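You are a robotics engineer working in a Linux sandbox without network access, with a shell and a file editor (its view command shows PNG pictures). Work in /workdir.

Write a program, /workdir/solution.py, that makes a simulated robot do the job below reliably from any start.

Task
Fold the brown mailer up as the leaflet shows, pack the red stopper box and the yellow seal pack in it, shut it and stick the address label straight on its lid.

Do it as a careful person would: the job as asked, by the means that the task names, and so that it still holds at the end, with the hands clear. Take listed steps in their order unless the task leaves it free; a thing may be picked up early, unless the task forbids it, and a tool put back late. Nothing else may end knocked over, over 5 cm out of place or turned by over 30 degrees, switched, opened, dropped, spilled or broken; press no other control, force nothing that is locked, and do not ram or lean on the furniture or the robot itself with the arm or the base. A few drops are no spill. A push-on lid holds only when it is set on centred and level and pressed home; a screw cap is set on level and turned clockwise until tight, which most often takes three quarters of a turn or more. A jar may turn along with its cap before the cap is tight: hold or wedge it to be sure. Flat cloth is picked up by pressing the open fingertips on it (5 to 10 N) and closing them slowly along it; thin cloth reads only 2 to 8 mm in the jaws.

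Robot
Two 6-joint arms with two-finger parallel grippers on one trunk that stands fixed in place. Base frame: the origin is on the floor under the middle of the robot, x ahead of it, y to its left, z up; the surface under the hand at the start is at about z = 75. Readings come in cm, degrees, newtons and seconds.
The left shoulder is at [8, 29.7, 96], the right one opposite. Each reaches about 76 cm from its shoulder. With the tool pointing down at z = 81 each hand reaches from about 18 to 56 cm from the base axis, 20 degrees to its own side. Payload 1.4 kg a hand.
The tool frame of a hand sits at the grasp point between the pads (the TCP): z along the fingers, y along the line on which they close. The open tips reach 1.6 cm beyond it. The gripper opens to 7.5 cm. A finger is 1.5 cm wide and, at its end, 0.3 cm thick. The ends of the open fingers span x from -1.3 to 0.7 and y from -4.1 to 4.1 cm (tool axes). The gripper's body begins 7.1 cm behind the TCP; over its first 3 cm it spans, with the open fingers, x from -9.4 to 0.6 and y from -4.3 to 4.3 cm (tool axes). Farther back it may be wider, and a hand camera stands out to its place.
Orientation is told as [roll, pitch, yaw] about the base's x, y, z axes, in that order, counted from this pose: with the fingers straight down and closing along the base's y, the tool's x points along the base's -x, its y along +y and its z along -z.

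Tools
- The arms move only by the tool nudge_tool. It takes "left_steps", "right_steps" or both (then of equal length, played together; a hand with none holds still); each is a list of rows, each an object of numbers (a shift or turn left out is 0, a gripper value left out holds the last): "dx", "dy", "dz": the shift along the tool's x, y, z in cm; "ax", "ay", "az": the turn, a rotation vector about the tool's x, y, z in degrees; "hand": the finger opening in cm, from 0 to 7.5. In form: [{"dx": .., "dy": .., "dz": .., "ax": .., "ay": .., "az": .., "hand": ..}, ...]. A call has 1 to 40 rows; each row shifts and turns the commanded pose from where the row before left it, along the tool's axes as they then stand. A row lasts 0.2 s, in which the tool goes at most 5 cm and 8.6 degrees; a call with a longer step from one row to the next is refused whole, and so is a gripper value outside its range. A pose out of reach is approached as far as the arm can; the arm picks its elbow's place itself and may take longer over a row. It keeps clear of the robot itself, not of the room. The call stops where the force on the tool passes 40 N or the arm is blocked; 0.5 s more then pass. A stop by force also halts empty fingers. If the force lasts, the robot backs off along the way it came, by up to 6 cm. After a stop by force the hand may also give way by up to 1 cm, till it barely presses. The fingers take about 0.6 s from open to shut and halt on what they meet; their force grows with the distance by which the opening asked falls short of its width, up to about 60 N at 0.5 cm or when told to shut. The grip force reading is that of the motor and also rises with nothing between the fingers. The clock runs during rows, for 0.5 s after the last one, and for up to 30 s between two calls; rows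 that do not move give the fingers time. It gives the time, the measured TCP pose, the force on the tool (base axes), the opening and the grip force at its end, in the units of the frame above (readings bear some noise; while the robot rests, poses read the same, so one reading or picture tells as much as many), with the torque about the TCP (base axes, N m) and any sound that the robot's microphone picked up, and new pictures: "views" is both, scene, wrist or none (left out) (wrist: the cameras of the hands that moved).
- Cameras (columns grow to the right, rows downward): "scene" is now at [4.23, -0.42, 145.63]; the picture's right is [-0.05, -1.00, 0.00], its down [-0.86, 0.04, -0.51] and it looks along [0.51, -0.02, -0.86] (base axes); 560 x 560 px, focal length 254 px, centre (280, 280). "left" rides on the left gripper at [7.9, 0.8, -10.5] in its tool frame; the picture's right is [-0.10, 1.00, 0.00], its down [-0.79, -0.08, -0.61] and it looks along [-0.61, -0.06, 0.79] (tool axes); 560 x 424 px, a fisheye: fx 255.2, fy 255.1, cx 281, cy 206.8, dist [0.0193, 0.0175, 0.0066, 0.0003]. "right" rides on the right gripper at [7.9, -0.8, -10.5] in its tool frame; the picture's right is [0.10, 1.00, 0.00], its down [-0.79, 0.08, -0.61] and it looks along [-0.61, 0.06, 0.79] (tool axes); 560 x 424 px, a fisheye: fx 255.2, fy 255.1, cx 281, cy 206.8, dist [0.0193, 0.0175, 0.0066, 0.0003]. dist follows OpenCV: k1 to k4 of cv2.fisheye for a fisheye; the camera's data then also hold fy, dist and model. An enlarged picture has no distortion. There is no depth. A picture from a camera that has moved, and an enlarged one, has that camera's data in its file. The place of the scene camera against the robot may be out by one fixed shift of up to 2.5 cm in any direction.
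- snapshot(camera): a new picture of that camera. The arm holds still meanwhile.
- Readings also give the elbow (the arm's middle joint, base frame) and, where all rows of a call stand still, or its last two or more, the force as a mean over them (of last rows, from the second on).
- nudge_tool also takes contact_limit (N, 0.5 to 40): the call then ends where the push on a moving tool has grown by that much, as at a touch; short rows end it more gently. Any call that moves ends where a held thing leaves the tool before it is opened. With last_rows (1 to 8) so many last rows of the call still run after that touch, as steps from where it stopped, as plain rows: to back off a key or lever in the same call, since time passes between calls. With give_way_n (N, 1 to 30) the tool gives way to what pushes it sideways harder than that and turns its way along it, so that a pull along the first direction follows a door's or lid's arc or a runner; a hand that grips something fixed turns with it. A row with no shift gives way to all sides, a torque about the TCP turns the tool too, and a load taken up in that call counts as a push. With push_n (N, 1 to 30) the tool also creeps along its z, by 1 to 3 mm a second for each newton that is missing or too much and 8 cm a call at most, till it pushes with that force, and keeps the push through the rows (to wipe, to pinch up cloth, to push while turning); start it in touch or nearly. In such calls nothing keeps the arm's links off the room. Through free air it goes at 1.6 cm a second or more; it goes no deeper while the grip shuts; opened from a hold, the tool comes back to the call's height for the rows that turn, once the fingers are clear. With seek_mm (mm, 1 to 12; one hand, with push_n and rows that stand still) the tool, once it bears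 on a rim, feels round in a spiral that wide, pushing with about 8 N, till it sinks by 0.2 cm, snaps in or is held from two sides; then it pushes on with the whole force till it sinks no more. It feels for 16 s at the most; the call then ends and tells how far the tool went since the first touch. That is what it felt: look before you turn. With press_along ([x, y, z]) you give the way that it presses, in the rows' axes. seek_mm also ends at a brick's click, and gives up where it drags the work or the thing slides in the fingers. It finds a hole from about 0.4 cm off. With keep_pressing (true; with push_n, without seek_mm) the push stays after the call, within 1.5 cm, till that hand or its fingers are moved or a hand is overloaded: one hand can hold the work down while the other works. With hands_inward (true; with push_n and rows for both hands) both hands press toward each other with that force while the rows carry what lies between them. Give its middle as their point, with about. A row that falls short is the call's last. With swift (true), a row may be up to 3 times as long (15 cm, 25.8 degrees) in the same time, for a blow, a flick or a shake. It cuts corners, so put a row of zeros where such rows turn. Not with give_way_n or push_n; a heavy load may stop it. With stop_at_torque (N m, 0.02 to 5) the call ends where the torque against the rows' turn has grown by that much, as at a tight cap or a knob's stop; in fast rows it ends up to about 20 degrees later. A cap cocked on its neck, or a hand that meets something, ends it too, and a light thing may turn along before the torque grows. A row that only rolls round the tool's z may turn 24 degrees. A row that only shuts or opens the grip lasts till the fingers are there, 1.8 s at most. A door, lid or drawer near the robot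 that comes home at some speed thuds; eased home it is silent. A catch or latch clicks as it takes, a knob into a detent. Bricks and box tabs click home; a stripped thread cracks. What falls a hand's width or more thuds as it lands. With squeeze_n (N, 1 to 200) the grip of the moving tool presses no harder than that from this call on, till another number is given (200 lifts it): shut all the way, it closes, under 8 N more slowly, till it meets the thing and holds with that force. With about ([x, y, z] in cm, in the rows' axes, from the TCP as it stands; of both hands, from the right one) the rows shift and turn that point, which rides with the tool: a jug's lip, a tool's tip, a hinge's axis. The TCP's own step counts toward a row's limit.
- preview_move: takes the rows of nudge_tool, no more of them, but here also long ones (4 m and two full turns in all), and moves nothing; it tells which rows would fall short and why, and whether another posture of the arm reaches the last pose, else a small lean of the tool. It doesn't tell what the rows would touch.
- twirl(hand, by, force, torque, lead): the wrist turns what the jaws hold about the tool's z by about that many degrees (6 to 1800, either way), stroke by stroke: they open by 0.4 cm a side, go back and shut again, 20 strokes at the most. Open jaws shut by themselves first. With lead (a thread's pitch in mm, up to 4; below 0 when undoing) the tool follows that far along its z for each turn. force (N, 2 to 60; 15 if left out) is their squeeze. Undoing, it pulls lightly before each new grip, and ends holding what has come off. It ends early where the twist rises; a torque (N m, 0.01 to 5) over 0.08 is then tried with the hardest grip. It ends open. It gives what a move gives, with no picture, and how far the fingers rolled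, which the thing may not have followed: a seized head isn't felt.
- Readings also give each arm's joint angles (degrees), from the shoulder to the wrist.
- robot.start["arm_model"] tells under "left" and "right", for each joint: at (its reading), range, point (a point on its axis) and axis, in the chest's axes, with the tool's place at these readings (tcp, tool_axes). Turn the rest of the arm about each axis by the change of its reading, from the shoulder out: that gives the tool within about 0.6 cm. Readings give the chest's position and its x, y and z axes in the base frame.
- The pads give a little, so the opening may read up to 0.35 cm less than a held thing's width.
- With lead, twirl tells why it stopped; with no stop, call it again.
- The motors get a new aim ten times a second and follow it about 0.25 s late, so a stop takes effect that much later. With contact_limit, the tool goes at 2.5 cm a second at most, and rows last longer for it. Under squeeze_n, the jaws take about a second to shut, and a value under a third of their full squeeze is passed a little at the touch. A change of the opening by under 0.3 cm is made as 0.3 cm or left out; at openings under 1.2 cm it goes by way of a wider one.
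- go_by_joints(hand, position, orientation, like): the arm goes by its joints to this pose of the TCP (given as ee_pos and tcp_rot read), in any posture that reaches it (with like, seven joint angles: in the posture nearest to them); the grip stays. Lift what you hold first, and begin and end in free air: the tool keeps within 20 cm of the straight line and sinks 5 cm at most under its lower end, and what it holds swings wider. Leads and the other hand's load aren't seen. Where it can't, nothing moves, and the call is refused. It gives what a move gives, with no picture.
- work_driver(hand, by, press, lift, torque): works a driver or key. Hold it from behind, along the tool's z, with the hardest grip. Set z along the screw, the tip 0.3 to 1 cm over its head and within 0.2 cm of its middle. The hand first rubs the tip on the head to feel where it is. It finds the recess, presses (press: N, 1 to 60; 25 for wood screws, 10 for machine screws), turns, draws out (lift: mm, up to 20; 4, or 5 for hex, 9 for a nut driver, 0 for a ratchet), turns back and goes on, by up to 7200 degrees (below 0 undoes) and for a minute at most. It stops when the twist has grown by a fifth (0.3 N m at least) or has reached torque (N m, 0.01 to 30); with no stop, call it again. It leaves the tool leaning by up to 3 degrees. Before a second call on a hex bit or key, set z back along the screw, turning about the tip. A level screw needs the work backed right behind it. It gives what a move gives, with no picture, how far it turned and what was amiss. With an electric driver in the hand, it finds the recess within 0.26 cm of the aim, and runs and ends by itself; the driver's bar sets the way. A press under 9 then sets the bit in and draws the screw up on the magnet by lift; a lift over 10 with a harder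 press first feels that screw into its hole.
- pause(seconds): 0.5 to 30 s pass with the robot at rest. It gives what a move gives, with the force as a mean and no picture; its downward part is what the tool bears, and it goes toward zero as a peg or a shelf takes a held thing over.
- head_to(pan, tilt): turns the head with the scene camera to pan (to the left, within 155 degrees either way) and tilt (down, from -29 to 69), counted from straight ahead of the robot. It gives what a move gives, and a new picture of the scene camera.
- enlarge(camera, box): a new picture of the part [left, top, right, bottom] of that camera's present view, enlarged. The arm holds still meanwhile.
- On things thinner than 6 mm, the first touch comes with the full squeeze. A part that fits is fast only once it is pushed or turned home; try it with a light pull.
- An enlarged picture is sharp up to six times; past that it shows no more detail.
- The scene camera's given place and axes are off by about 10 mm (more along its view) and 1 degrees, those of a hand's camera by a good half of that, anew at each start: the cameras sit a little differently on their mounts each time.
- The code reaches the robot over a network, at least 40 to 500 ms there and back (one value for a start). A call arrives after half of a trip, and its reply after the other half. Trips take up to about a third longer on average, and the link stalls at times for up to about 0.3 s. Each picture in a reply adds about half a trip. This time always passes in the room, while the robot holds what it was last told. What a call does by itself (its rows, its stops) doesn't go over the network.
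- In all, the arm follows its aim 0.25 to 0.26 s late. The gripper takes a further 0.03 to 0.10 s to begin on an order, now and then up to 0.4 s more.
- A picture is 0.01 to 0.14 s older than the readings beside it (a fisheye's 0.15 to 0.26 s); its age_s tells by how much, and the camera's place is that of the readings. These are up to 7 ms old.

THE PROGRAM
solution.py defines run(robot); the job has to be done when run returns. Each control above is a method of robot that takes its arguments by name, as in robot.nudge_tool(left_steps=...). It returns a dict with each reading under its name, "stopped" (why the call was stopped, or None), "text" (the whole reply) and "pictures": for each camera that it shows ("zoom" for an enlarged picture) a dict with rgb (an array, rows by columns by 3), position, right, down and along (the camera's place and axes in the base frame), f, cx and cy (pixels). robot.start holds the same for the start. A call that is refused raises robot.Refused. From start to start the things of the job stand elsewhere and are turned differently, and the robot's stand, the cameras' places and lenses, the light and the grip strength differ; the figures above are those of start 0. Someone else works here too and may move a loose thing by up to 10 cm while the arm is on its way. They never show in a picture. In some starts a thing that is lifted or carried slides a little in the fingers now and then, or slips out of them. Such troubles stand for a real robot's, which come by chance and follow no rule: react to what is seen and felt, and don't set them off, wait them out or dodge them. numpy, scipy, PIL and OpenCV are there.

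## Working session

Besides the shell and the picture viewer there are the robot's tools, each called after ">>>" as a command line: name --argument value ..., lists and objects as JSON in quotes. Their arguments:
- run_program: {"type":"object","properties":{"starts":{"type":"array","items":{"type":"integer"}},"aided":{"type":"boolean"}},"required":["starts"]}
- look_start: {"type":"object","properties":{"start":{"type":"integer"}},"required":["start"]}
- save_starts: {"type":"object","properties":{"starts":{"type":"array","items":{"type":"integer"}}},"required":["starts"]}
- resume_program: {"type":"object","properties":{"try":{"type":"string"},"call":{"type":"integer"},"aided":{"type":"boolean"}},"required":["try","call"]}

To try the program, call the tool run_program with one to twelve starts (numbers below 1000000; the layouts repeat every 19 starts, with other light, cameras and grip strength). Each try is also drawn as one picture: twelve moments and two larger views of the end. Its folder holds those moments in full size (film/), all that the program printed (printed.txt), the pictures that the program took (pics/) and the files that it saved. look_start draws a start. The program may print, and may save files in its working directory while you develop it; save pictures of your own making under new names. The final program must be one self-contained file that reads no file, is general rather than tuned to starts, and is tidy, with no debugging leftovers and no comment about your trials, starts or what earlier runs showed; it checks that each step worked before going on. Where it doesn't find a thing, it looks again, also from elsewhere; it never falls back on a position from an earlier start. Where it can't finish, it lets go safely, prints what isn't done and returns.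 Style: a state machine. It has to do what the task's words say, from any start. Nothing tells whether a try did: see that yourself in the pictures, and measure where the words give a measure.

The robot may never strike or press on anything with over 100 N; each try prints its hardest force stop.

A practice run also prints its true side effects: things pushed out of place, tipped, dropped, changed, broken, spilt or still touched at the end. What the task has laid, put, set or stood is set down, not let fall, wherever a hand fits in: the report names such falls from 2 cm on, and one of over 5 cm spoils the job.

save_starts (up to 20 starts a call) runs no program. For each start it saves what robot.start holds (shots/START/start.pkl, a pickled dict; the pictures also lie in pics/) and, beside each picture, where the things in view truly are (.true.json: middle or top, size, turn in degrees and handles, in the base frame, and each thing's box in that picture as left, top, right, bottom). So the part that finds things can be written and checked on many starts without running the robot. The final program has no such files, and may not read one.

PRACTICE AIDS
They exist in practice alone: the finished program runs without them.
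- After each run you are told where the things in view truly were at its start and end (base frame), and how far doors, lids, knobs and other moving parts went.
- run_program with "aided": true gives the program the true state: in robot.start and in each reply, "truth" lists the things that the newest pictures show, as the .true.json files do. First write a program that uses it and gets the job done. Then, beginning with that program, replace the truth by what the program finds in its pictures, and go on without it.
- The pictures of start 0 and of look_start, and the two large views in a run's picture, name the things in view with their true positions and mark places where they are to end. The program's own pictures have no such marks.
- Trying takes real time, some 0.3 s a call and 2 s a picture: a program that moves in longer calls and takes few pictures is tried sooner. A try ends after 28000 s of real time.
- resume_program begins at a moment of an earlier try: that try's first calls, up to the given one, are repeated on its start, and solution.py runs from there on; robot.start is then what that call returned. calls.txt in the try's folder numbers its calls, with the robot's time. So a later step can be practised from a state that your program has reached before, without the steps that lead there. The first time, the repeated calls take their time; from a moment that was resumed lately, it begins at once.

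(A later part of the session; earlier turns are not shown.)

```bash
cd /workdir/dev; ls -la; wc -l *.py
```

```text
total 1884
drwxr-xr-x 2 agent agent    4096 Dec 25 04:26 .
drwxr-xr-x 7 agent agent    4096 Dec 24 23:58 ..
-rw-r--r-- 1 agent agent 1739762 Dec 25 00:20 blank.png
-rw-r--r-- 1 agent agent   10893 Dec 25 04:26 core.py
-rw-r--r-- 1 agent agent    2595 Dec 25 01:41 dry.py
-rw-r--r-- 1 agent agent     467 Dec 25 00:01 e1.py
-rw-r--r-- 1 agent agent    2052 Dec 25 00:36 e2.py
-rw-r--r-- 1 agent agent    3151 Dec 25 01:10 e3.py
-rw-r--r-- 1 agent agent    1939 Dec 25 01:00 e4.py
-rw-r--r-- 1 agent agent    5212 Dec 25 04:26 exp0.py
-rw-r--r-- 1 agent agent   10290 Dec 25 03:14 f1.py
-rw-r--r-- 1 agent agent   11624 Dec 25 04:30 f2.py
-rw-r--r-- 1 agent agent    3067 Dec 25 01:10 fitg.py
-rw-r--r-- 1 agent agent    1194 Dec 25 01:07 fitg2.py
-rw-r--r-- 1 agent agent    1135 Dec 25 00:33 fitk.py
-rwxr-xr-x 1 agent agent     104 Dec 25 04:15 flt.sh
-rw-r--r-- 1 agent agent      84 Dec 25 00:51 fp.py
-rw-r--r-- 1 agent agent    7457 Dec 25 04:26 geom.py
-rw-r--r-- 1 agent agent    2535 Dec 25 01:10 guard.py
-rw-r--r-- 1 agent agent     308 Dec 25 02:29 lay.py
-rwxr-xr-x 1 agent agent     236 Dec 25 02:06 lg.sh
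-rw-r--r-- 1 agent agent    1002 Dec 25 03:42 mk.py
-rw-r--r-- 1 agent agent     900 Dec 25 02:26 mont.py
-rw-r--r-- 1 agent agent     817 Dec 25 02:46 rd.py
-rw-r--r-- 1 agent agent     618 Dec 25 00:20 rect.py
-rwxr-xr-x 1 agent agent     207 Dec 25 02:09 sh.sh
-rw-r--r-- 1 agent agent   13823 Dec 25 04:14 sim.py
-rwxr-xr-x 1 agent agent     178 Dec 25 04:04 t.sh
-rw-r--r-- 1 agent agent     310 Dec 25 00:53 t3.py
-rw-r--r-- 1 agent agent    1312 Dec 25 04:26 t4.py
-rw-r--r-- 1 agent agent     489 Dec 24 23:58 t_kin.py
-rw-r--r-- 1 agent agent    1376 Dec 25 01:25 top.py
-rw-r--r-- 1 agent agent    1706 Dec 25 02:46 x1.py
-rw-r--r-- 1 agent agent    1875 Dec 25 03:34 x2.py
  260 core.py
   39 dry.py
   11 e1.py
   45 e2.py
   67 e3.py
   38 e4.py
   90 exp0.py
  168 f1.py
  188 f2.py
   55 fitg.py
   19 fitg2.py
   22 fitk.py
    1 fp.py
  156 geom.py
   37 guard.py
   10 lay.py
   17 mk.py
   18 mont.py
   14 rd.py
   15 rect.py
  159 sim.py
    7 t3.py
   22 t4.py
   11 t_kin.py
   19 top.py
   26 x1.py
   28 x2.py
 1542 total
```

```bash
cd /workdir/dev; cat core.py
```

```text
import numpy as np
import cv2
from scipy.spatial.transform import Rotation
from scipy.optimize import least_squares
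from scipy import ndimage
from scipy.spatial import cKDTree
from scipy.spatial.distance import cdist

SIDE = {"left": 1, "right": -1}
OTHER = {"left": "right", "right": "left"}
DOWN = np.diag([-1.0, 1.0, -1.0])
EX, EY, EZ = np.eye(3)


def vec(*a):
    return np.array(a, float)


def unit(v):
    return np.asarray(v, float) / np.linalg.norm(v)


def turn(axis, degrees):
    return cv2.Rodrigues(np.asarray(axis, float) * np.radians(degrees))[0]


def rotvec(R):
    return Rotation.from_matrix(R).as_rotvec(degrees=True)


def from_rotvec(v):
    return Rotation.from_rotvec(v, degrees=True).as_matrix()


def from_rpy(rpy):
    return Rotation.from_euler("xyz", rpy, degrees=True).as_matrix() @ DOWN


def to_rpy(R):
    return Rotation.from_matrix(R @ DOWN).as_euler("xyz", degrees=True)


def wrap(a):
    return (a + 180.0) % 360.0 - 180.0


def axes(z, x):
    """Tool axes with the fingers along z and the tool's x as near to x as can be."""
    z = unit(z)
    x = unit(np.asarray(x, float) - z * np.dot(x, z))
    return np.column_stack([x, np.cross(z, x), z])


JOINT_LOW = vec(-148, -88, 2, -88, 2, -118)
JOINT_HIGH = vec(173, 118, 175, 88, 178, 118)


def joints_for(hand, p, R):
    """Joint angles that put the TCP at p with axes R, and the least room (degrees) to a limit."""
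    s = SIDE[hand]
    w = p - 16.63 * R[:, 2] - 4.4 * R[:, 0] - vec(6, 30 * s, 96)
    az = np.arctan2(w[1], w[0])
    radial, lateral = vec(np.cos(az), np.sin(az), 0), vec(-np.sin(az), np.cos(az), 0)
    z = R[:, 2]
    q6 = np.arccos(np.clip(-s * z @ lateral, -1, 1))
    pitch = np.arctan2(z @ radial, z[2]) % (2 * np.pi)
    x0 = radial * np.cos(pitch) - EZ * np.sin(pitch)
    q7 = s * np.arctan2(-np.cross(x0, R[:, 0]) @ z, x0 @ R[:, 0])
    r, h = w @ radial - 2 - 7.4 * np.sin(pitch), w[2] - 7.4 * np.cos(pitch)
    upper, fore, bend = 26.4, np.hypot(24.5, 6), np.arctan2(6, 24.5)
    d = np.hypot(r, h)
    c = (d * d - upper ** 2 - fore ** 2) / (2 * upper * fore)
    elbow = np.arccos(np.clip(c, -1, 1))
    q2 = np.arctan2(r, h) - np.arctan2(fore * np.sin(elbow), upper + fore * np.cos(elbow))
    q4 = elbow + bend
    q = np.degrees([-s * az, q2, q4, pitch - q2 - q4, q6, q7])
    room = min((q - JOINT_LOW).min(), (JOINT_HIGH - q).min(), (upper + fore - d) * 10)
    return q, room


def chain(hand, q):
    """Points on and axes of the six joints, and the TCP's place and axes."""
    s = SIDE[hand]
    steps = (vec(6, 30 * s, 96), vec(2, 0, 0), vec(0, 0, 26.4), vec(-6, 0, 24.5), vec(0, 0, 7.4), vec(0, 0, 0))
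    hinges = (-s * EZ, EY, EY, EY, -s * EX, EY)
    p, R, points, dirs = np.zeros(3), np.eye(3), [], []
    for step, hinge, angle in zip(steps, hinges, q):
        p = p + R @ step
        points.append(p)
        dirs.append(R @ hinge)
        R = R @ turn(hinge, angle)
    return np.array(points), np.array(dirs), p + R @ vec(4.4, -16.63 * s, 0), R @ axes(-s * EY, EX)


STIFFNESS = vec(80, 80, 80, 10, 10, 10)


def pushing(hand, p, R, force, point):
    """The pose to ask for, so that the soft arm stands at (p, R) and pushes with force at point."""
    q, _ = joints_for(hand, p, R)
    points, dirs, p0, R0 = chain(hand, q)
    torque = np.cross(dirs, (point - points) / 100) @ force
    _, _, p1, R1 = chain(hand, q + np.degrees(torque / STIFFNESS))
    return p + p1 - p0, R1 @ R0.T @ R


TABLE = 75.0
CARD = 0.25
TIP = vec(0, 0, 1.6)


def rectangle(u0, u1, v0, v1):
    return [(u0, v0), (u1, v0), (u1, v1), (u0, v1)]


def cut_out():
    """The blank's panels: parent, a point on the crease, its axis and the outline (u to the lid, v to the left)."""
    tuck = [(25.24, 8.25), (29.6, 8.25), (31.15, 7.6), (31.8, 6.05)]
    ear = [(6.45, 9.48), (6.45, 14.75), (6.8, 15.1), (11.4, 15.1), (12.8, 12.65), (13, 9.48)]
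    wing = [(13.5, 8.7), (14.1, 10.7), (15.3, 12.2), (16.9, 13.7), (18.6, 14.85), (22.4, 14.85), (24.55, 8.7)]
    panels = {
        "base": (None, (0, 0), EX, rectangle(-6.15, 6.15, -9.83, 9.83)),
        "front wall": ("base", (-6.15, 0), EY, rectangle(-13.15, -6.15, -9.48, 9.48)),
        "back wall": ("base", (6.15, 0), -EY, rectangle(6.15, 13.23, -9.48, 9.48)),
        "lid": ("back wall", (13.23, 0), -EY, rectangle(13.23, 25.24, -8.7, 8.7)),
        "tuck flap": ("lid", (25.24, 0), -EY, tuck + [(u, -v) for u, v in tuck[::-1]]),
    }
    for hand, s in SIDE.items():
        for name, parent, v0, outline in (
                ("front ear", "front wall", 9.48, [(-u, v) for u, v in ear]),
                ("back ear", "back wall", 9.48, ear),
                ("lid wing", "lid", 8.7, wing),
                ("outer wall", "base", 9.83, rectangle(-6.27, 6.27, 9.83, 16.92)),
                ("wall top", hand + " outer wall", 16.92, rectangle(-5.85, 5.85, 16.92, 17.6)),
                ("inner wall", hand + " wall top", 17.6, [(-5.85, 17.6), (5.85, 17.6), (5.55, 24.35), (-5.55, 24.35)])):
            panels[f"{hand} {name}"] = (parent, (0, s * v0), s * EX, [(u, s * v) for u, v in outline])
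    return {name: (parent, vec(*point, 0), axis, np.c_[outline, np.zeros(len(outline))])
            for name, (parent, point, axis, outline) in panels.items()}


PANELS = cut_out()


def fill(outline, step=1.2):
    """Points all over a flat outline."""
    low, high = outline.min(0), outline.max(0)
    grid = [(u, v, 0) for u in np.arange(low[0], high[0], step) for v in np.arange(low[1], high[1], step)]
    shape = outline[:, :2].astype(np.float32)
    inside = [p for p in grid if cv2.pointPolygonTest(shape, (float(p[0]), float(p[1])), False) > 0]
    rim = [np.linspace(a, b, int(np.linalg.norm(b - a) / step) + 2) for a, b in zip(outline, np.roll(outline, -1, 0))]
    return np.vstack([np.reshape(inside, (-1, 3))] + rim)


FILLED = {name: fill(panel[3]) for name, panel in PANELS.items()}


def placements(origin, M, angles):
    """For each panel, the turn and shift that take it from the flat blank into the room."""
    placed = {"base": (M, origin + M[:, 2] * CARD / 2)}
    for name, (parent, point, axis, _) in list(PANELS.items())[1:]:
        R, t = placed[parent]
        bend = turn(axis, angles.get(name, 0))
        placed[name] = (R @ bend, t + R @ (point - bend @ point))
    return placed


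def block_points(centre, yaw, size):
    """Points on the top and the sides of a block that stands on the table."""
    a, b, height = size
    top = fill(np.c_[rectangle(-a / 2, a / 2, -b / 2, b / 2), np.zeros(4)], 1.5)
    rim = top[(np.abs(top[:, 0]) > a / 2 - 0.01) | (np.abs(top[:, 1]) > b / 2 - 0.01)]
    points = np.vstack([top + EZ * height] + [rim + EZ * z for z in np.arange(1, height - 0.5, 1.5)])
    return points @ turn(EZ, yaw).T + vec(*centre[:2], TABLE)


def hand_balls(opening):
    """Balls (x, y, z, radius in tool axes) that cover the fingers, the body and the camera."""
    balls = []
    for s in (1, -1):
        for z, thick in ((1.2, 0.3), (0, 0.6), (-1.5, 0.9), (-3.2, 1.6), (-5, 2.4), (-7, 2.8)):
            radius = max(0.5, thick / 2)
            for x in np.linspace(0.6 - radius, z - 2.2 + radius, int((2.8 - z) / (1.6 * radius)) + 1):
                balls.append((x, s * (opening + thick) / 2, z, radius))
    balls += [(x, y, -9, 1.9) for x in np.linspace(-7.8, -1, 4) for y in (-2.8, 0, 2.8)]
    balls += [(-4.4, 0, z, 3.3) for z in (-12, -15)]
    balls += [(2, 0, -11, 1), (4, 0, -11, 1), (6, 0, -11, 1), (8.6, 0, -11.3, 2.7)]
    return np.array(balls)


def arm_balls(hand, q, opening):
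    """Centres and radii of balls that cover the hand, the wrist and the arm, in this order."""
    points, _, p, R = chain(hand, q)
    balls = hand_balls(opening)
    links = [np.linspace(points[5], points[3], 3), np.linspace(points[3], points[2], 7)[1:],
             np.linspace(points[2], points[1], 7)[1:]]
    centres = np.vstack([p + balls[:, :3] @ R.T] + links)
    return centres, np.r_[balls[:, 3], [3.8] * 3, [3.7] * 12]


def own_room(centres, radii, hand):
    """How far an arm's balls keep from the robot's deck, its shoulder and its own upper arm."""
    moving, size = centres[:-6], radii[:-6]
    dx, dz = moving[:, 0] - 13.5, moving[:, 2] - 84
    deck = np.hypot(np.maximum(dx, 0), np.maximum(dz, 0)) + np.minimum(np.maximum(dx, dz), 0) - size
    fixed = np.vstack([centres[-6:], vec(6, 30 * SIDE[hand], 88)])
    arm = cdist(moving[:-6], fixed).min(1) - size[:-6] - 3.7
    return min(deck.min() - 2.5, arm.min() - 1)


class Obstacles:
    """What one arm has to keep clear of."""

    def __init__(self, hand, points, other_arm):
        self.hand, self.tree, self.other_arm = hand, cKDTree(points), other_arm

    def room(self, q, opening):
        centres, radii = arm_balls(self.hand, q, opening)
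        things = (self.tree.query(centres, distance_upper_bound=12)[0] - radii).min()
        table = (centres[:, 2] - radii).min() - TABLE
        others, sizes = self.other_arm
        arms = (cdist(centres, others) - radii[:, None] - sizes).min() - 1.5
        return min(things, table, arms, own_room(centres, radii, self.hand), 8)

    def route(self, start, goal, opening, want=3.0):
        """Joint angles to pass on the way from start to goal, and by how much the route is too tight."""
        ends = [(q, chain(self.hand, q), self.room(q, opening)) for q in (start, goal)]

        def pinch(a, b, give_up):
            worst = 0
            steps = np.linspace(a, b, int(np.abs(b - a).max() / 4) + 3)
            for q in steps[np.argsort(np.abs(np.linspace(-1, 1, len(steps))))]:
                need = min([want] + [room - 0.3 + np.abs(q - end).max() / 12 for end, _, room in ends])
                worst = max(worst, need - self.room(q, opening))
                if worst >= give_up:
                    break
            return worst

        best, least = [start, goal], pinch(start, goal, np.inf)
        chance = np.random.default_rng(0)
        for attempt in range(150):
            if least <= 0:
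                break
            spread = 4 + attempt / 8
            vias = []
            for _, (_, _, p, R), _ in ends:
                shift = chance.normal(0, spread / 2, 3) + vec(0, SIDE[self.hand] * 0.4, 0.7) * spread
                q, room = joints_for(self.hand, p + shift - R[:, 2] * chance.uniform(0, spread), R)
                if room > 4 and chance.random() < 0.75:
                    vias.append(q)
            if len(vias) < 2 and attempt % 2:
                middle = np.mean([start, goal], 0) + chance.normal(0, 2 * spread, 6)
                vias = [np.clip(middle, JOINT_LOW + 8, JOINT_HIGH - 8)]
            route, worst = [start] + vias + [goal], 0
            for a, b in zip(route, route[1:]):
                worst = max(worst, pinch(a, b, least))
                if worst >= least:
                    break
            else:
                best, least = route, worst
        return best, least
```

```bash
cd /workdir/dev; cat exp0.py; cat f2.py
```

```text
import pickle,time
class Rig:
    def __init__(s,robot):
        s.skip=0;s.angles={};s.fixed=[];s.robot=robot;s.now=robot.start;s.log=[]
        s.cmd={h:s.pose(h) for h in SIDE}
    def pose(s,h): return np.array(s.now[h+'_ee_pos']),from_rpy(s.now[h+'_tcp_rot'])
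    def call(s,name,**k):
        t=time.time()
        r=getattr(s.robot,name)(**k);s.now={**{a:b for a,b in s.now.items() if a.startswith(('left_','right_'))},**r}
        s.log.append((name,k,s.now,dict(s.cmd)))
        for a,b in r.items():
            if any(w in (a+str(b)[:80]).lower() for w in ('click','sound','heard','thud')) and a not in ('text','truth','pictures'): s.note('   !!',len(s.log)+s.skip,a,b);s.heard=b
        return s.now
    def note(s,*a): print(*a,file=open('log.txt','a'))
    def save(s): pickle.dump(s.log,open('log.pkl','wb'))
    def move(s,goals,speed=3.0,spin=7.0,**opt):
        # goals: hand -> list of (p,R,opening)
        m=max(len(g) for g in goals.values());rows={h:[] for h in goals};idx=[]
        for k in range(m):
            n=1
            for h,g in goals.items():
                if k<len(g):
                    p,R=s.cmd[h];n=max(n,np.linalg.norm(g[k][0]-p)/speed,np.linalg.norm(rotvec(R.T@g[k][1]))/spin)
            n=int(np.ceil(n));idx+=[k]*n
            for h,g in goals.items():
                p,R=s.cmd[h];p1,R1,o=g[k] if k<len(g) else (p,R,None)
                rv=rotvec(R.T@R1)/n
                for i in range(n):
                    d=R.T@(p1-p)/n
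                    row=dict(zip(('dx','dy','dz','ax','ay','az'),map(float,np.r_[d,rv])))
                    if o is not None: row['hand']=float(o)
                    rows[h].append(row);R=R@from_rotvec(rv)
                s.cmd[h]=(np.array(p1,float),R1)
        N=len(next(iter(rows.values())))
        for i in range(0,N,40):
            r=s.call('nudge_tool',**{h+'_steps':v[i:i+40] for h,v in rows.items()},**opt)
            short=[v for k,v in r.items() if 'out of reach' in k]
            if r['stopped'] or short:
                s.note('   !! STOPPED',len(s.log)+s.skip,str(r['stopped'])[:70],str(short)[:200])
                for h in goals: s.cmd[h]=s.pose(h)
                if 'left the tool' in str(r['stopped']):
                    k=idx[i+int(r['stopped'].split()[3].strip(':'))-1];return s.move({h:g[k:] or g[-1:] for h,g in goals.items()},speed,spin,**opt)
                s.stops=getattr(s,'stops',0)+1
                if s.stops>3: raise SystemExit
                break
        for h in goals:
            p,R=s.pose(h)
            s.note(len(s.log)+s.skip,h,'t',r['time'],'at',np.round(p,2),'err',np.round(p-s.cmd[h][0],2),np.round(rotvec(R@s.cmd[h][1].T),1),'F',r[h+'_ft_force'],'o',r[h+'_opening'],'room',round(joints_for(h,p,R)[1]))
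        return r
    def zoom(s,p,size,cam='scene'):
        c=s.scene;d=np.array(p)-c['position']
        u=c['cx']+c['f']*(d@c['right'])/(d@c['along']);v=c['cy']+c['f']*(d@c['down'])/(d@c['along'])
        k=size/2*c['f']/(d@c['along'])
        return s.call('enlarge',camera='scene',box=[int(u-k),int(v-k),int(u-k)+int(2*k),int(v-k)+int(2*k)])
    def head(s,pan,tilt): s.scene=s.call('head_to',pan=pan,tilt=tilt)['pictures']['scene']
    def jpath(s,h,p,R,o=None,start=None):
        p0,R0=start or s.cmd[h]
        q0,_=joints_for(h,p0,R0);q1,room=joints_for(h,p,R)
        if room<1: s.note('NOT REACHABLE',h,p,np.round(q1))
        k=OTHER[h];P=placements(*s.box,s.angles);pts=[FILLED[n]@R_.T+t for n,(R_,t) in P.items()]+s.fixed
        O=Obstacles(h,np.vstack(pts),arm_balls(k,joints_for(k,*s.pose(k))[0],s.now[k+'_opening']))
        t=time.time();route,bad=O.route(q0,q1,s.now[h+'_opening'] if o is None else o);W=[]
        if bad>0 or len(route)>2: s.note('   route',len(route),round(bad,1),round(time.time()-t,1))
        for q0,q1 in zip(route,route[1:]):
            n=max(1,int(np.abs(q1-q0).max()/5))
            while True:
                out=[chain(h,q0+(q1-q0)*k/n)[2:] for k in range(n+1)]
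                if all(np.linalg.norm(a[0]-b[0])<2.9 and np.linalg.norm(rotvec(a[1].T@b[1]))<6.9 for a,b in zip(out,out[1:])): break
                n+=1
            W+=[(a,b,o) for a,b in out[1:]]
        return W[:-1]+[(np.array(p,float),R,o)]
    def truth(s):
        out=[]
        for t in s.now.get('truth',[]):
            n=t['name'].replace('brown mailer','').strip()
            if n=='address label' and not s.fixed: s.fixed=[block_points(vec(*t['centre'])+turn(EZ,t['yaw']+90)@EX*4.2,t['yaw'],(12,12,7.5))]
            if 'now' in t:
                s.angles[n]=t['now']
                if abs(t['now'])>0.5: out.append('%s %.0f'%(n,t['now']))
            elif n=='': out.append('M %s %s %s'%(t['centre'],t['yaw'],t['tilt']))
        s.note('   T',len(s.log)+s.skip,'; '.join(out))
TIP=vec(0,0,1.6)
def at(tip,R,o=None,off=TIP): return (np.array(tip,float)-R@off,R,o)
def push(h,tip,R,F,o=None,off=TIP):
    p,R=pushing(h,np.array(tip,float)-R@off,R,np.array(F,float),np.array(tip,float));return p,R,o
def frame(g):
    th={t['name'].replace('brown mailer','').strip():t for t in g.now['truth']}
    m=th[''];a=m['yaw']+90
    return vec(*m['centre'][:2],75.0),turn(EZ,a)
def best(h,p,Rs): return max(Rs,key=lambda R:joints_for(h,p-R@TIP,R)[1])
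class Frame:
    """The mailer's frame as one hand sees it: u toward the lid, w toward that hand's side, z up."""
    def __init__(s,h,o,M): s.h,s.o,s.M,s.s=h,o,M,SIDE[h]
    def d(s,u,w,z): return s.M@vec(u,s.s*w,z)
    def p(s,u,w,z): return s.o+s.d(u,w,z)
    def R(s,yaw=0,out=0,back=0,swing=0):
        return s.M@turn(EX,-s.s*out)@turn(EY,-back)@turn(EX,-s.s*swing)@turn(EZ,-s.s*yaw)@DOWN
    def way(s,tip,R,o=0,finger=0,F=None):
        # finger: -1 the inner one (at yaw 0; the near one at yaw 90), +1 the outer one
        off=TIP+vec(0,s.s*finger*o/2,0);t=s.p(*tip);R=s.R(*R)
        return at(t,R,o,off) if F is None else push(s.h,t,R,s.d(*F),o,off)
def fr(g,h): return Frame(h,*g.box)
def see(g,size=50):
    g.zoom(g.box[0]+EZ*4,size);g.truth();g.box=frame(g)
def angle(g,n): return g.angles.get(n,90)
def go(g,h,ways,**k): return g.move({h:ways},**k)
def rise(g,h,dz=14,o=None):
    p,R=g.pose(h);go(g,h,[(p,R,None),(p+EZ*dz,R,o)],speed=2)
def away(g,h,o=0): go(g,h,g.jpath(h,vec(30,SIDE[h]*27,93),DOWN,o))
def press(g,h,u,w,R,F=15,o=0,high=12):
    f=fr(g,h)
    go(g,h,g.jpath(h,*f.way((u,w,high),R,o))+[f.way((u,w,1.5),R,o)])
    go(g,h,[f.way((u,w,.25),R,o),f.way((u,w,.25),R,o,F=(0,0,-F))],speed=.6)
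def arc(r,a,n=0):
    a=np.radians(a);return r*np.cos(a)+n*np.sin(a),r*np.sin(a)-n*np.cos(a)
def back_ear(g,h):
    f=fr(g,h);k=OTHER[h];U=8.5;b=P_['earback']
    press(g,k,U,5.5,(0,15,b))
    go(g,h,g.jpath(h,*f.way((U,16.4,9),(0,7,b),7.5,1))+[f.way((U,16.4,1.3),(0,7,b),7.5,1)])
    go(g,h,[f.way((U,16.4,0),(0,7,b),7.5,1,(0,0,-3)),f.way((U,15.1,0),(0,7,b),7.5,1,(0,-5,-3))],speed=.5)
    W=[]
    for a in (7,14,21,28,35,42):
        w,z=arc(5.6,a);fw,fz=arc(-5,a,-1)
        W.append(f.way((U,9.48+w,z+.3),(0,7-.6*a,b),7.5,1,(0,fw,fz)))
    go(g,h,W,speed=.6)
    go(g,h,[f.way((U,15.2,5),(0,-15,b),7.5,1),f.way((U,17,6),(0,7,b),7.5,1),f.way((U,17.3,4),(0,35,b),0),f.way((U,16.6,1.2),(0,35,b),0)])
    see(g)
    W=[f.way((U,16,.3),(0,35,b)),f.way((U,13.7,.4),(0,35,b))]
    for a in range(20,171,15):
        w,z=arc(4.2,a,.3);fw,fz=arc(0,a,-1.5)
        W.append(f.way((U,9.48+w,z+.12),(0,35-max(0,a-110)*.5,b),F=(0,fw,fz)))
    W.append(f.way((U,5.5,.8),(0,5,b),F=(0,0,-3)))
    go(g,h,W,speed=1);see(g)
    go(g,h,[f.way((U,6,3),(0,5,b)),f.way((U,9,5),(0,10,b)),f.way((U,11,9),(0,10,b))],speed=1.5)
    rise(g,k,10);see(g)
def unpinch(g,h,o=5,dz=7):
    p,R=g.pose(h);go(g,h,[(p,R,None),(p,R,o),(p+EZ*dz,R,o)],speed=2)
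def carry(g,h,c,yaw=0,speed=1.5):
    o,M=g.box;T=turn(EZ,yaw)@M.T;p,R=g.cmd[h];o1=vec(*c,75)
    go(g,h,[(o1+T@(p-o),T@R,None)],speed=speed);g.box=(o1,turn(EZ,yaw))
def haul(g,h,c,yaw=0):
    grip_ear(g,h,0,25);see(g);carry(g,h,c,yaw);see(g)
def grip_ear(g,h,a,b):
    f=fr(g,h);u,z=arc(4.2,a,-4.0);R=f.R(0,0,b);p=f.p(6.15+u,9.48,z+.12)
    go(g,h,g.jpath(h,p+EZ*6,R,4)+[(p,R,4)]);go(g,h,[(p,R,0)],squeeze_n=200)
    return g.pose(h)+(a,)
def tip_up(g,k,a):
    f=fr(g,k);T=turn(f.d(1,0,0),-a*f.s);c=f.p(0,9.8,0);p,R=g.cmd[k]
    return (c+T@(p-c),T@R,None)

MY=1.6
def about(pose,c,T): return (c+T@(pose[0]-c),T@pose[1])+tuple(pose[2:])
def servo(g,h,p,n=3,tol=.25,most=3):
    for i in range(n):
        e=p-g.pose(h)[0]
        if np.linalg.norm(e)<tol: break
        e*=min(1,most/np.linalg.norm(e));go(g,h,[(g.cmd[h][0]+e*.9,g.cmd[h][1],None)],speed=.6)
def front_wall(g,h):
    k=OTHER[h];V=2;t=P_['out'];L=45;f=fr(g,h);keep=g.cmd[k]+(None,);o=7.5;R=(90,0,L,t)
    go(g,h,g.jpath(h,*f.way((-15,V,7),R,o,-1)))
    go(g,k,[about(keep,f.p(13,0,0),turn(g.box[1]@EY,12))],speed=.6,spin=3);see(g);f=fr(g,h)
    go(g,h,[f.way((-14.5,V,1.1),R,o,-1),f.way((-12,V,1.1),R,o,-1),f.way((-10.3,V,1.6),R,o,-1)],speed=1)
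    go(g,k,[keep],speed=.6,spin=3);unpinch(g,k,3,8);see(g)
    press(g,k,2.5,2.5,(25,20,8),F=20);see(g);f=fr(g,h)
    W=[];r=5.5;F=MY*19/r
    for a in range(30,136,15):
        u,z=arc(r,a,.3+1.2*max(0,1-a/75));fu,fz=arc(0,a,-F)
        W.append(f.way((-6.15-u,V,z+.12),R,o,-1,F=(-fu,0,fz)))
    go(g,h,W,speed=1);see(g)
    for N in P_['NN']:
        u,z=arc(6,160,.3);fu,fz=arc(0,160,-N);go(g,h,[f.way((-6.15-u,V,z+.12),R,o,-1,F=(-fu,0,fz))],speed=.6);see(g)
    if P_['hold']: g.call('pause',seconds=P_['hold']);see(g)
    go(g,h,[f.way((u,V,z),R,o,-1) for u,z in ((-1.5,3),(-5,5.5),(-8,8))]+[f.way((-8,V+8,13),(90,t,10),o,-1)],speed=1.5)
    see(g)
def ear_pose(f,e,o,r=3.7,z=3.8,du=0):
    P=f.way((-6.15+du,9.48+r,z),(-90,0,0),o);return about(P,f.p(-6.15,9.48,0),turn(EZ,-f.s*e))
def front_ear(g,h):
    f=fr(g,h);E=P_['E'][h=='right']
    go(g,h,g.jpath(h,*ear_pose(f,10,7.5,2.7,10,-1.8))+[ear_pose(f,10,7.5,2.7,3.8,-1.8)])
    go(g,h,[ear_pose(f,10,o,r,3.8,du) for o,r,du in ((6,2.8,-1.4),(4.5,3,-1),(3,3.3,-.5),(1.5,3.6,0),(0,3.7,0),(0,3.7,0))],speed=1,squeeze_n=200);see(g)
    go(g,h,[ear_pose(f,e,0) for e in np.linspace(10,E,11)],speed=1);see(g)
    if P_['ehold']: g.call('pause',seconds=P_['ehold']);see(g)
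    go(g,h,[ear_pose(f,e,0) for e in np.linspace(E,90,5)]+[ear_pose(f,90,3),ear_pose(f,90,3,z=9)],speed=1.5);see(g)
def turn_ear(g,h,grip,angles,F=6,slide=0,drag=0):
    f=fr(g,h);p,R,a0=grip;c=f.p(6.15,9.48,.12);W=[]
    for a,s in zip(angles,np.broadcast_to(slide,len(angles))):
        T=turn(g.box[1]@-EY,a-a0);M=MY*19*min(1,a/14);d=f.d(s,0,0)
        W.append(pushing(h,c+d+T@(p-c),T@R,-F*EZ+f.d(drag,0,0),c+d+f.d(-M/F,0,0))+(None,))
    go(g,h,W,speed=.8,spin=4)
def back_wall(g,h):
    k=OTHER[h];b=P_['b0']
    away(g,h);G=g.pose(k)+(0,);turn_ear(g,k,G,[0,15,38]);see(g)
    G=grip_ear(g,h,angle(g,'back wall'),b);turn_ear(g,h,G,[G[2]]);unpinch(g,k,3,0)
    f=fr(g,k);p,R=g.cmd[k];go(g,k,[(p-R[:,2]*7,R,3),(p-R[:,2]*7+f.d(-3,10,3),f.R(0,10,20),3)]);see(g)
    aim=P_['aim'];S=P_['sx']-g.box[0][0];turn_ear(g,h,G,np.linspace(G[2],aim,5),slide=np.linspace(0,S,5),F=P_['bF'],drag=P_['drag']);box=g.box;see(g)
    for i in range(3):
        a=angle(g,'back wall')
        if abs(a-P_['aim'])<1.5: break
        aim+=P_['aim']-a;now=g.box;g.box=box;turn_ear(g,h,G,[aim],slide=S);see(g)
def side(g,h):
    f=fr(g,h);k=OTHER[h];U=P_['U'];b=P_['sb'];keep=g.cmd[k]+(None,)
    go(g,h,g.jpath(h,*f.way((U,27,8),(0,40,15),0)))
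    go(g,k,[tip_up(g,k,12)],speed=.5,spin=3)
    go(g,h,[f.way((U,26,2.5),(0,40,15),0),f.way((U,22.4,3),(0,40,15),0)],speed=1.5)
    go(g,k,[keep],speed=.5,spin=3);see(g,60);f=fr(g,h)
    W=[f.way((U,w,z),(0,t,b),o,-1,(0,-fw,fz)) for w,z,t,o,fw,fz in ((19.7,7.4,42,2,.7,.7),(15.8,10.5,45,5,1.3,0),(12,11.3,45,6.7,1.5,-.5),(8.7,11,45,6.7,1.7,-1))]
    W+=[f.way((U,10,z),(0,t,b),o,1,(0,-P_['N'],-2)) for z,t,o in ((5.2,45,6.7),(5,27,6.1),(4.4,8,5.4))]
    go(g,h,W,speed=1,squeeze_n=200);see(g,40)
def palm(g,h,o,F,U=2,b=40,z=.9):
    f=fr(g,h);p,R,_=f.way((U,9.5,z),(0,0,b),0);return pushing(h,p,R,-F*EZ,p+R@vec(.6,0,-7.1))+(o,)
def clinch(g,h):
    f=fr(g,h);U=P_['U'];b=P_['sb'];Z=P_['Z']
    go(g,h,[f.way((U,10,z),(0,0,b),o,1,(0,-2,-3)) for z,o in ((3,4.8),(Z,4.6))],speed=.8)
    go(g,h,[f.way((U,10,Z+.2),(0,0,b),o,1,(0,0,0)) for o in (3.5,2.5,1.5)]+[f.way((U,9.5,Z+.2),(0,0,b),0)],speed=.5);see(g,30)
    go(g,h,[g.pose(h)+(2.2,)]);go(g,h,[palm(g,h,2.2,0,z=2),palm(g,h,2.2,4),palm(g,h,2.2,11)],speed=.6,spin=3);see(g,30)
    go(g,h,[palm(g,h,2.2,0,z=2),fr(g,h).way((0,9.5,3),(0,0,32),2.2)],speed=1)
def wing_pose(f,th,ph,o,F=0,tool=None):
    P=f.way((6.25,12.7,15),(90,P_["wo"],0),o)
    if tool is not None: P=about(P,f.p(6.25,11.7,0),turn(EZ,f.s*(tool-th)))
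    p,R,o=about(about(P,f.p(6.25,8.7,0),turn(EZ,f.s*th)),f.p(6.25,0,7.2),turn(f.M@EY,-ph))
    return (p,R,o) if not F else pushing(f.h,p,R,-F*EZ,f.p(6.25-min(1,ph/14)*MY*8.7/F,8.7,7.2))+(o,)
def lid_frame(g,h):
    f=fr(g,h);b=angle(g,'back wall');return shifted(f,f.d(7.1*np.cos(np.radians(b)),0,0)),b-90+angle(g,'lid')
def shifted(f,d,a=0): return Frame(f.h,f.o+d,turn(EZ,a)@f.M)
def wings(g):
    F={h:lid_frame(g,h)[0] for h in SIDE};PH=P_['ph'];TH=P_['th'];A=P_['th0']
    for h,f in F.items():
        p,R,o=wing_pose(f,0,0,7,tool=A);go(g,h,g.jpath(h,p-R[:,2]*6,R,7)+[(p,R,7)])
    g.move({h:[wing_pose(f,A*k,0,o,tool=A) for k,o in ((0,5),(.3,3),(.6,1.5),(1,0),(1,0))] for h,f in F.items()},squeeze_n=200);see(g)
    g.move({h:[wing_pose(f,th,0,0,1.5) for th in np.linspace(A,TH,7)] for h,f in F.items()},speed=1.5,spin=5);see(g)
    g.move({h:[wing_pose(f,TH,PH*k,0,P_['wF']) for k in np.linspace(0,1,6)] for h,f in F.items()},speed=1.5,spin=4);see(g)
    g.move({h:[g.pose(h)+(None,),g.pose(h)+(1.5,)] for h in F})
    g.move({h:[(g.cmd[h][0]-g.cmd[h][1][:,2]*5.5,g.cmd[h][1],1.5)] for h in F},speed=1);see(g)
    g.move({h:[(g.cmd[h][0]+f.d(2,9,3),g.cmd[h][1],1.5)] for h,f in F.items()});see(g)
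def e2(a): return vec(-np.sin(np.radians(a)),np.cos(np.radians(a)))
def tuck(g,h):
    f,ph=lid_frame(g,h);t0=angle(g,'tuck flap');K=vec(6.25,7.2)+12*e2(ph);d=P_['ed']
    def way(t,lean,gap=0,F=None):
        E=K+6.56*e2(ph+t)+gap*e2(40);R=f.R(0,0,lean);P=f.p(E[0],0,E[1]);p=P-R@vec(-.6-d,0,1.6-d)
        return (p,R,0) if F is None else pushing(h,p,R,f.d(*F),P)+(0,)
    go(g,h,g.jpath(h,*way(t0,0,3))+[way(t0,0,1)])
    for tt in P_['TT']:
        go(g,h,[way(t,max(0,ph+t-115),F=(P_['H'],0,-P_['V'])) for t in tt],speed=.6);see(g)
    go(g,h,[way(t,max(0,ph+t-115)) for t in (60,40)]+[way(40,0,3)],speed=1.5);see(g)
def shut(g,h):
    f,ph=lid_frame(g,h);t0=angle(g,'tuck flap');d=P_['d'];T=P_['T'];OUT=P_['OUT']
    def way(ph,t,F=None,spin=0,gap=0,o=None):
        L=vec(6.25,7.2)+12*e2(ph)+d*e2(ph+t)-(.15+gap)*e2(ph+t+90)
        return f.way((L[0],0,L[1]),(90,0,spin,OUT),o or 7.5,-1,F)
    def span(ph,t,spin=0): return d*np.sin(np.radians(t))/np.cos(np.radians(90-ph+spin))+.3
    go(g,h,g.jpath(h,*way(ph,t0,gap=4))+[way(ph,t0,gap=1)])
    go(g,h,[way(ph,t,(P_['H2']*k,0,-P_['V2']*k)) for t,k in zip(np.linspace(t0,90,5),(0,.5,1,1,1))],speed=.6);see(g)
    go(g,h,[way(ph,t,(P_['H2']*k,0,-P_['V2']),o=o) for t,k,o in ((95,1,6),(100,.5,span(ph,100)),(T,0,span(ph,T)))],speed=.4);see(g)
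    for a in (ph+6,ph+12,68):
        go(g,h,[way(a,T,(0,0,-P_['V3']),a-ph,o=span(ph,T))],speed=.6,spin=3);see(g)
    p,R=g.pose(h);go(g,h,[(p,R,None),(p+EZ*6,R,7)],speed=1.5);see(g)
    f,ph=lid_frame(g,h);R=(90,OUT,0)
    def on(a,gap=0,F=None): u,z=arc(10,90-a,-gap-.15);return f.way((6.25-u,0,7.2+z),R,0,F=F)
    go(g,h,[on(ph,3),on(ph,1)])
    go(g,h,[on(a,0,(0,0,-6)) for a in np.linspace(ph,90,4)],speed=.6);see(g);go(g,h,[on(90,0,(0,0,-15))],speed=.6);see(g)
    rise(g,h,8);see(g);away(g,h);g.call('pause',seconds=P_['wait']);see(g,26)
P_=dict(wo=27,E=(160,160),ehold=0,Z=1.3,cx=43,earback=4,b0=-2,sb=32,U=-.5,N=4,aim=88,out=20,sx=40,bx=37,bF=4,drag=1.5,NN=(14,22),hold=0,eo=(2.3,2.3),ph=49,th=95,wait=2,ed=2,H=3,V=5,TT=((0,15,30),(45,60),(75,)),d=3.8,OUT=15,H2=3,V2=4,V3=5,th0=20,wF=2.5,T=120)
def stage(g,n):
    if n==0: away(g,'left');back_ear(g,'left');back_ear(g,'right');see(g)
    if n==1: away(g,'right');haul(g,'left',(P_['cx'],1))
    if n==2: front_wall(g,'right');rise(g,'left',12);away(g,'left');see(g)
    if n==3:
        haul(g,'right',(P_['bx'],0));front_ear(g,'left');g.G=grip_ear(g,'left',0,P_['b0']);unpinch(g,'right',3,9);see(g);front_ear(g,'right')
    if n==4: back_wall(g,'right')
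    if n==5: side(g,'left');clinch(g,'left')
    if n==6:
        go(g,'left',[g.cmd['left']+(0,)],squeeze_n=25);unpinch(g,'right',3,8);p,R=g.cmd['left'];go(g,'left',[(p+vec(42,8,75)-g.box[0]*vec(1,1,0)-EZ*75,R,0)],speed=1);see(g)
        go(g,'right',[fr(g,'right').way((-2,16,11),(0,10,30),0)]);side(g,'right');clinch(g,'right')
        for h in SIDE: unpinch(g,h,3,7);p,R=g.cmd[h];go(g,h,[(p+fr(g,h).d(-3,10,3),R,3)])
        see(g)
    if n==7: wings(g);away(g,'left')
    if n==8: tuck(g,'right')
    if n==9: shut(g,'right')
```

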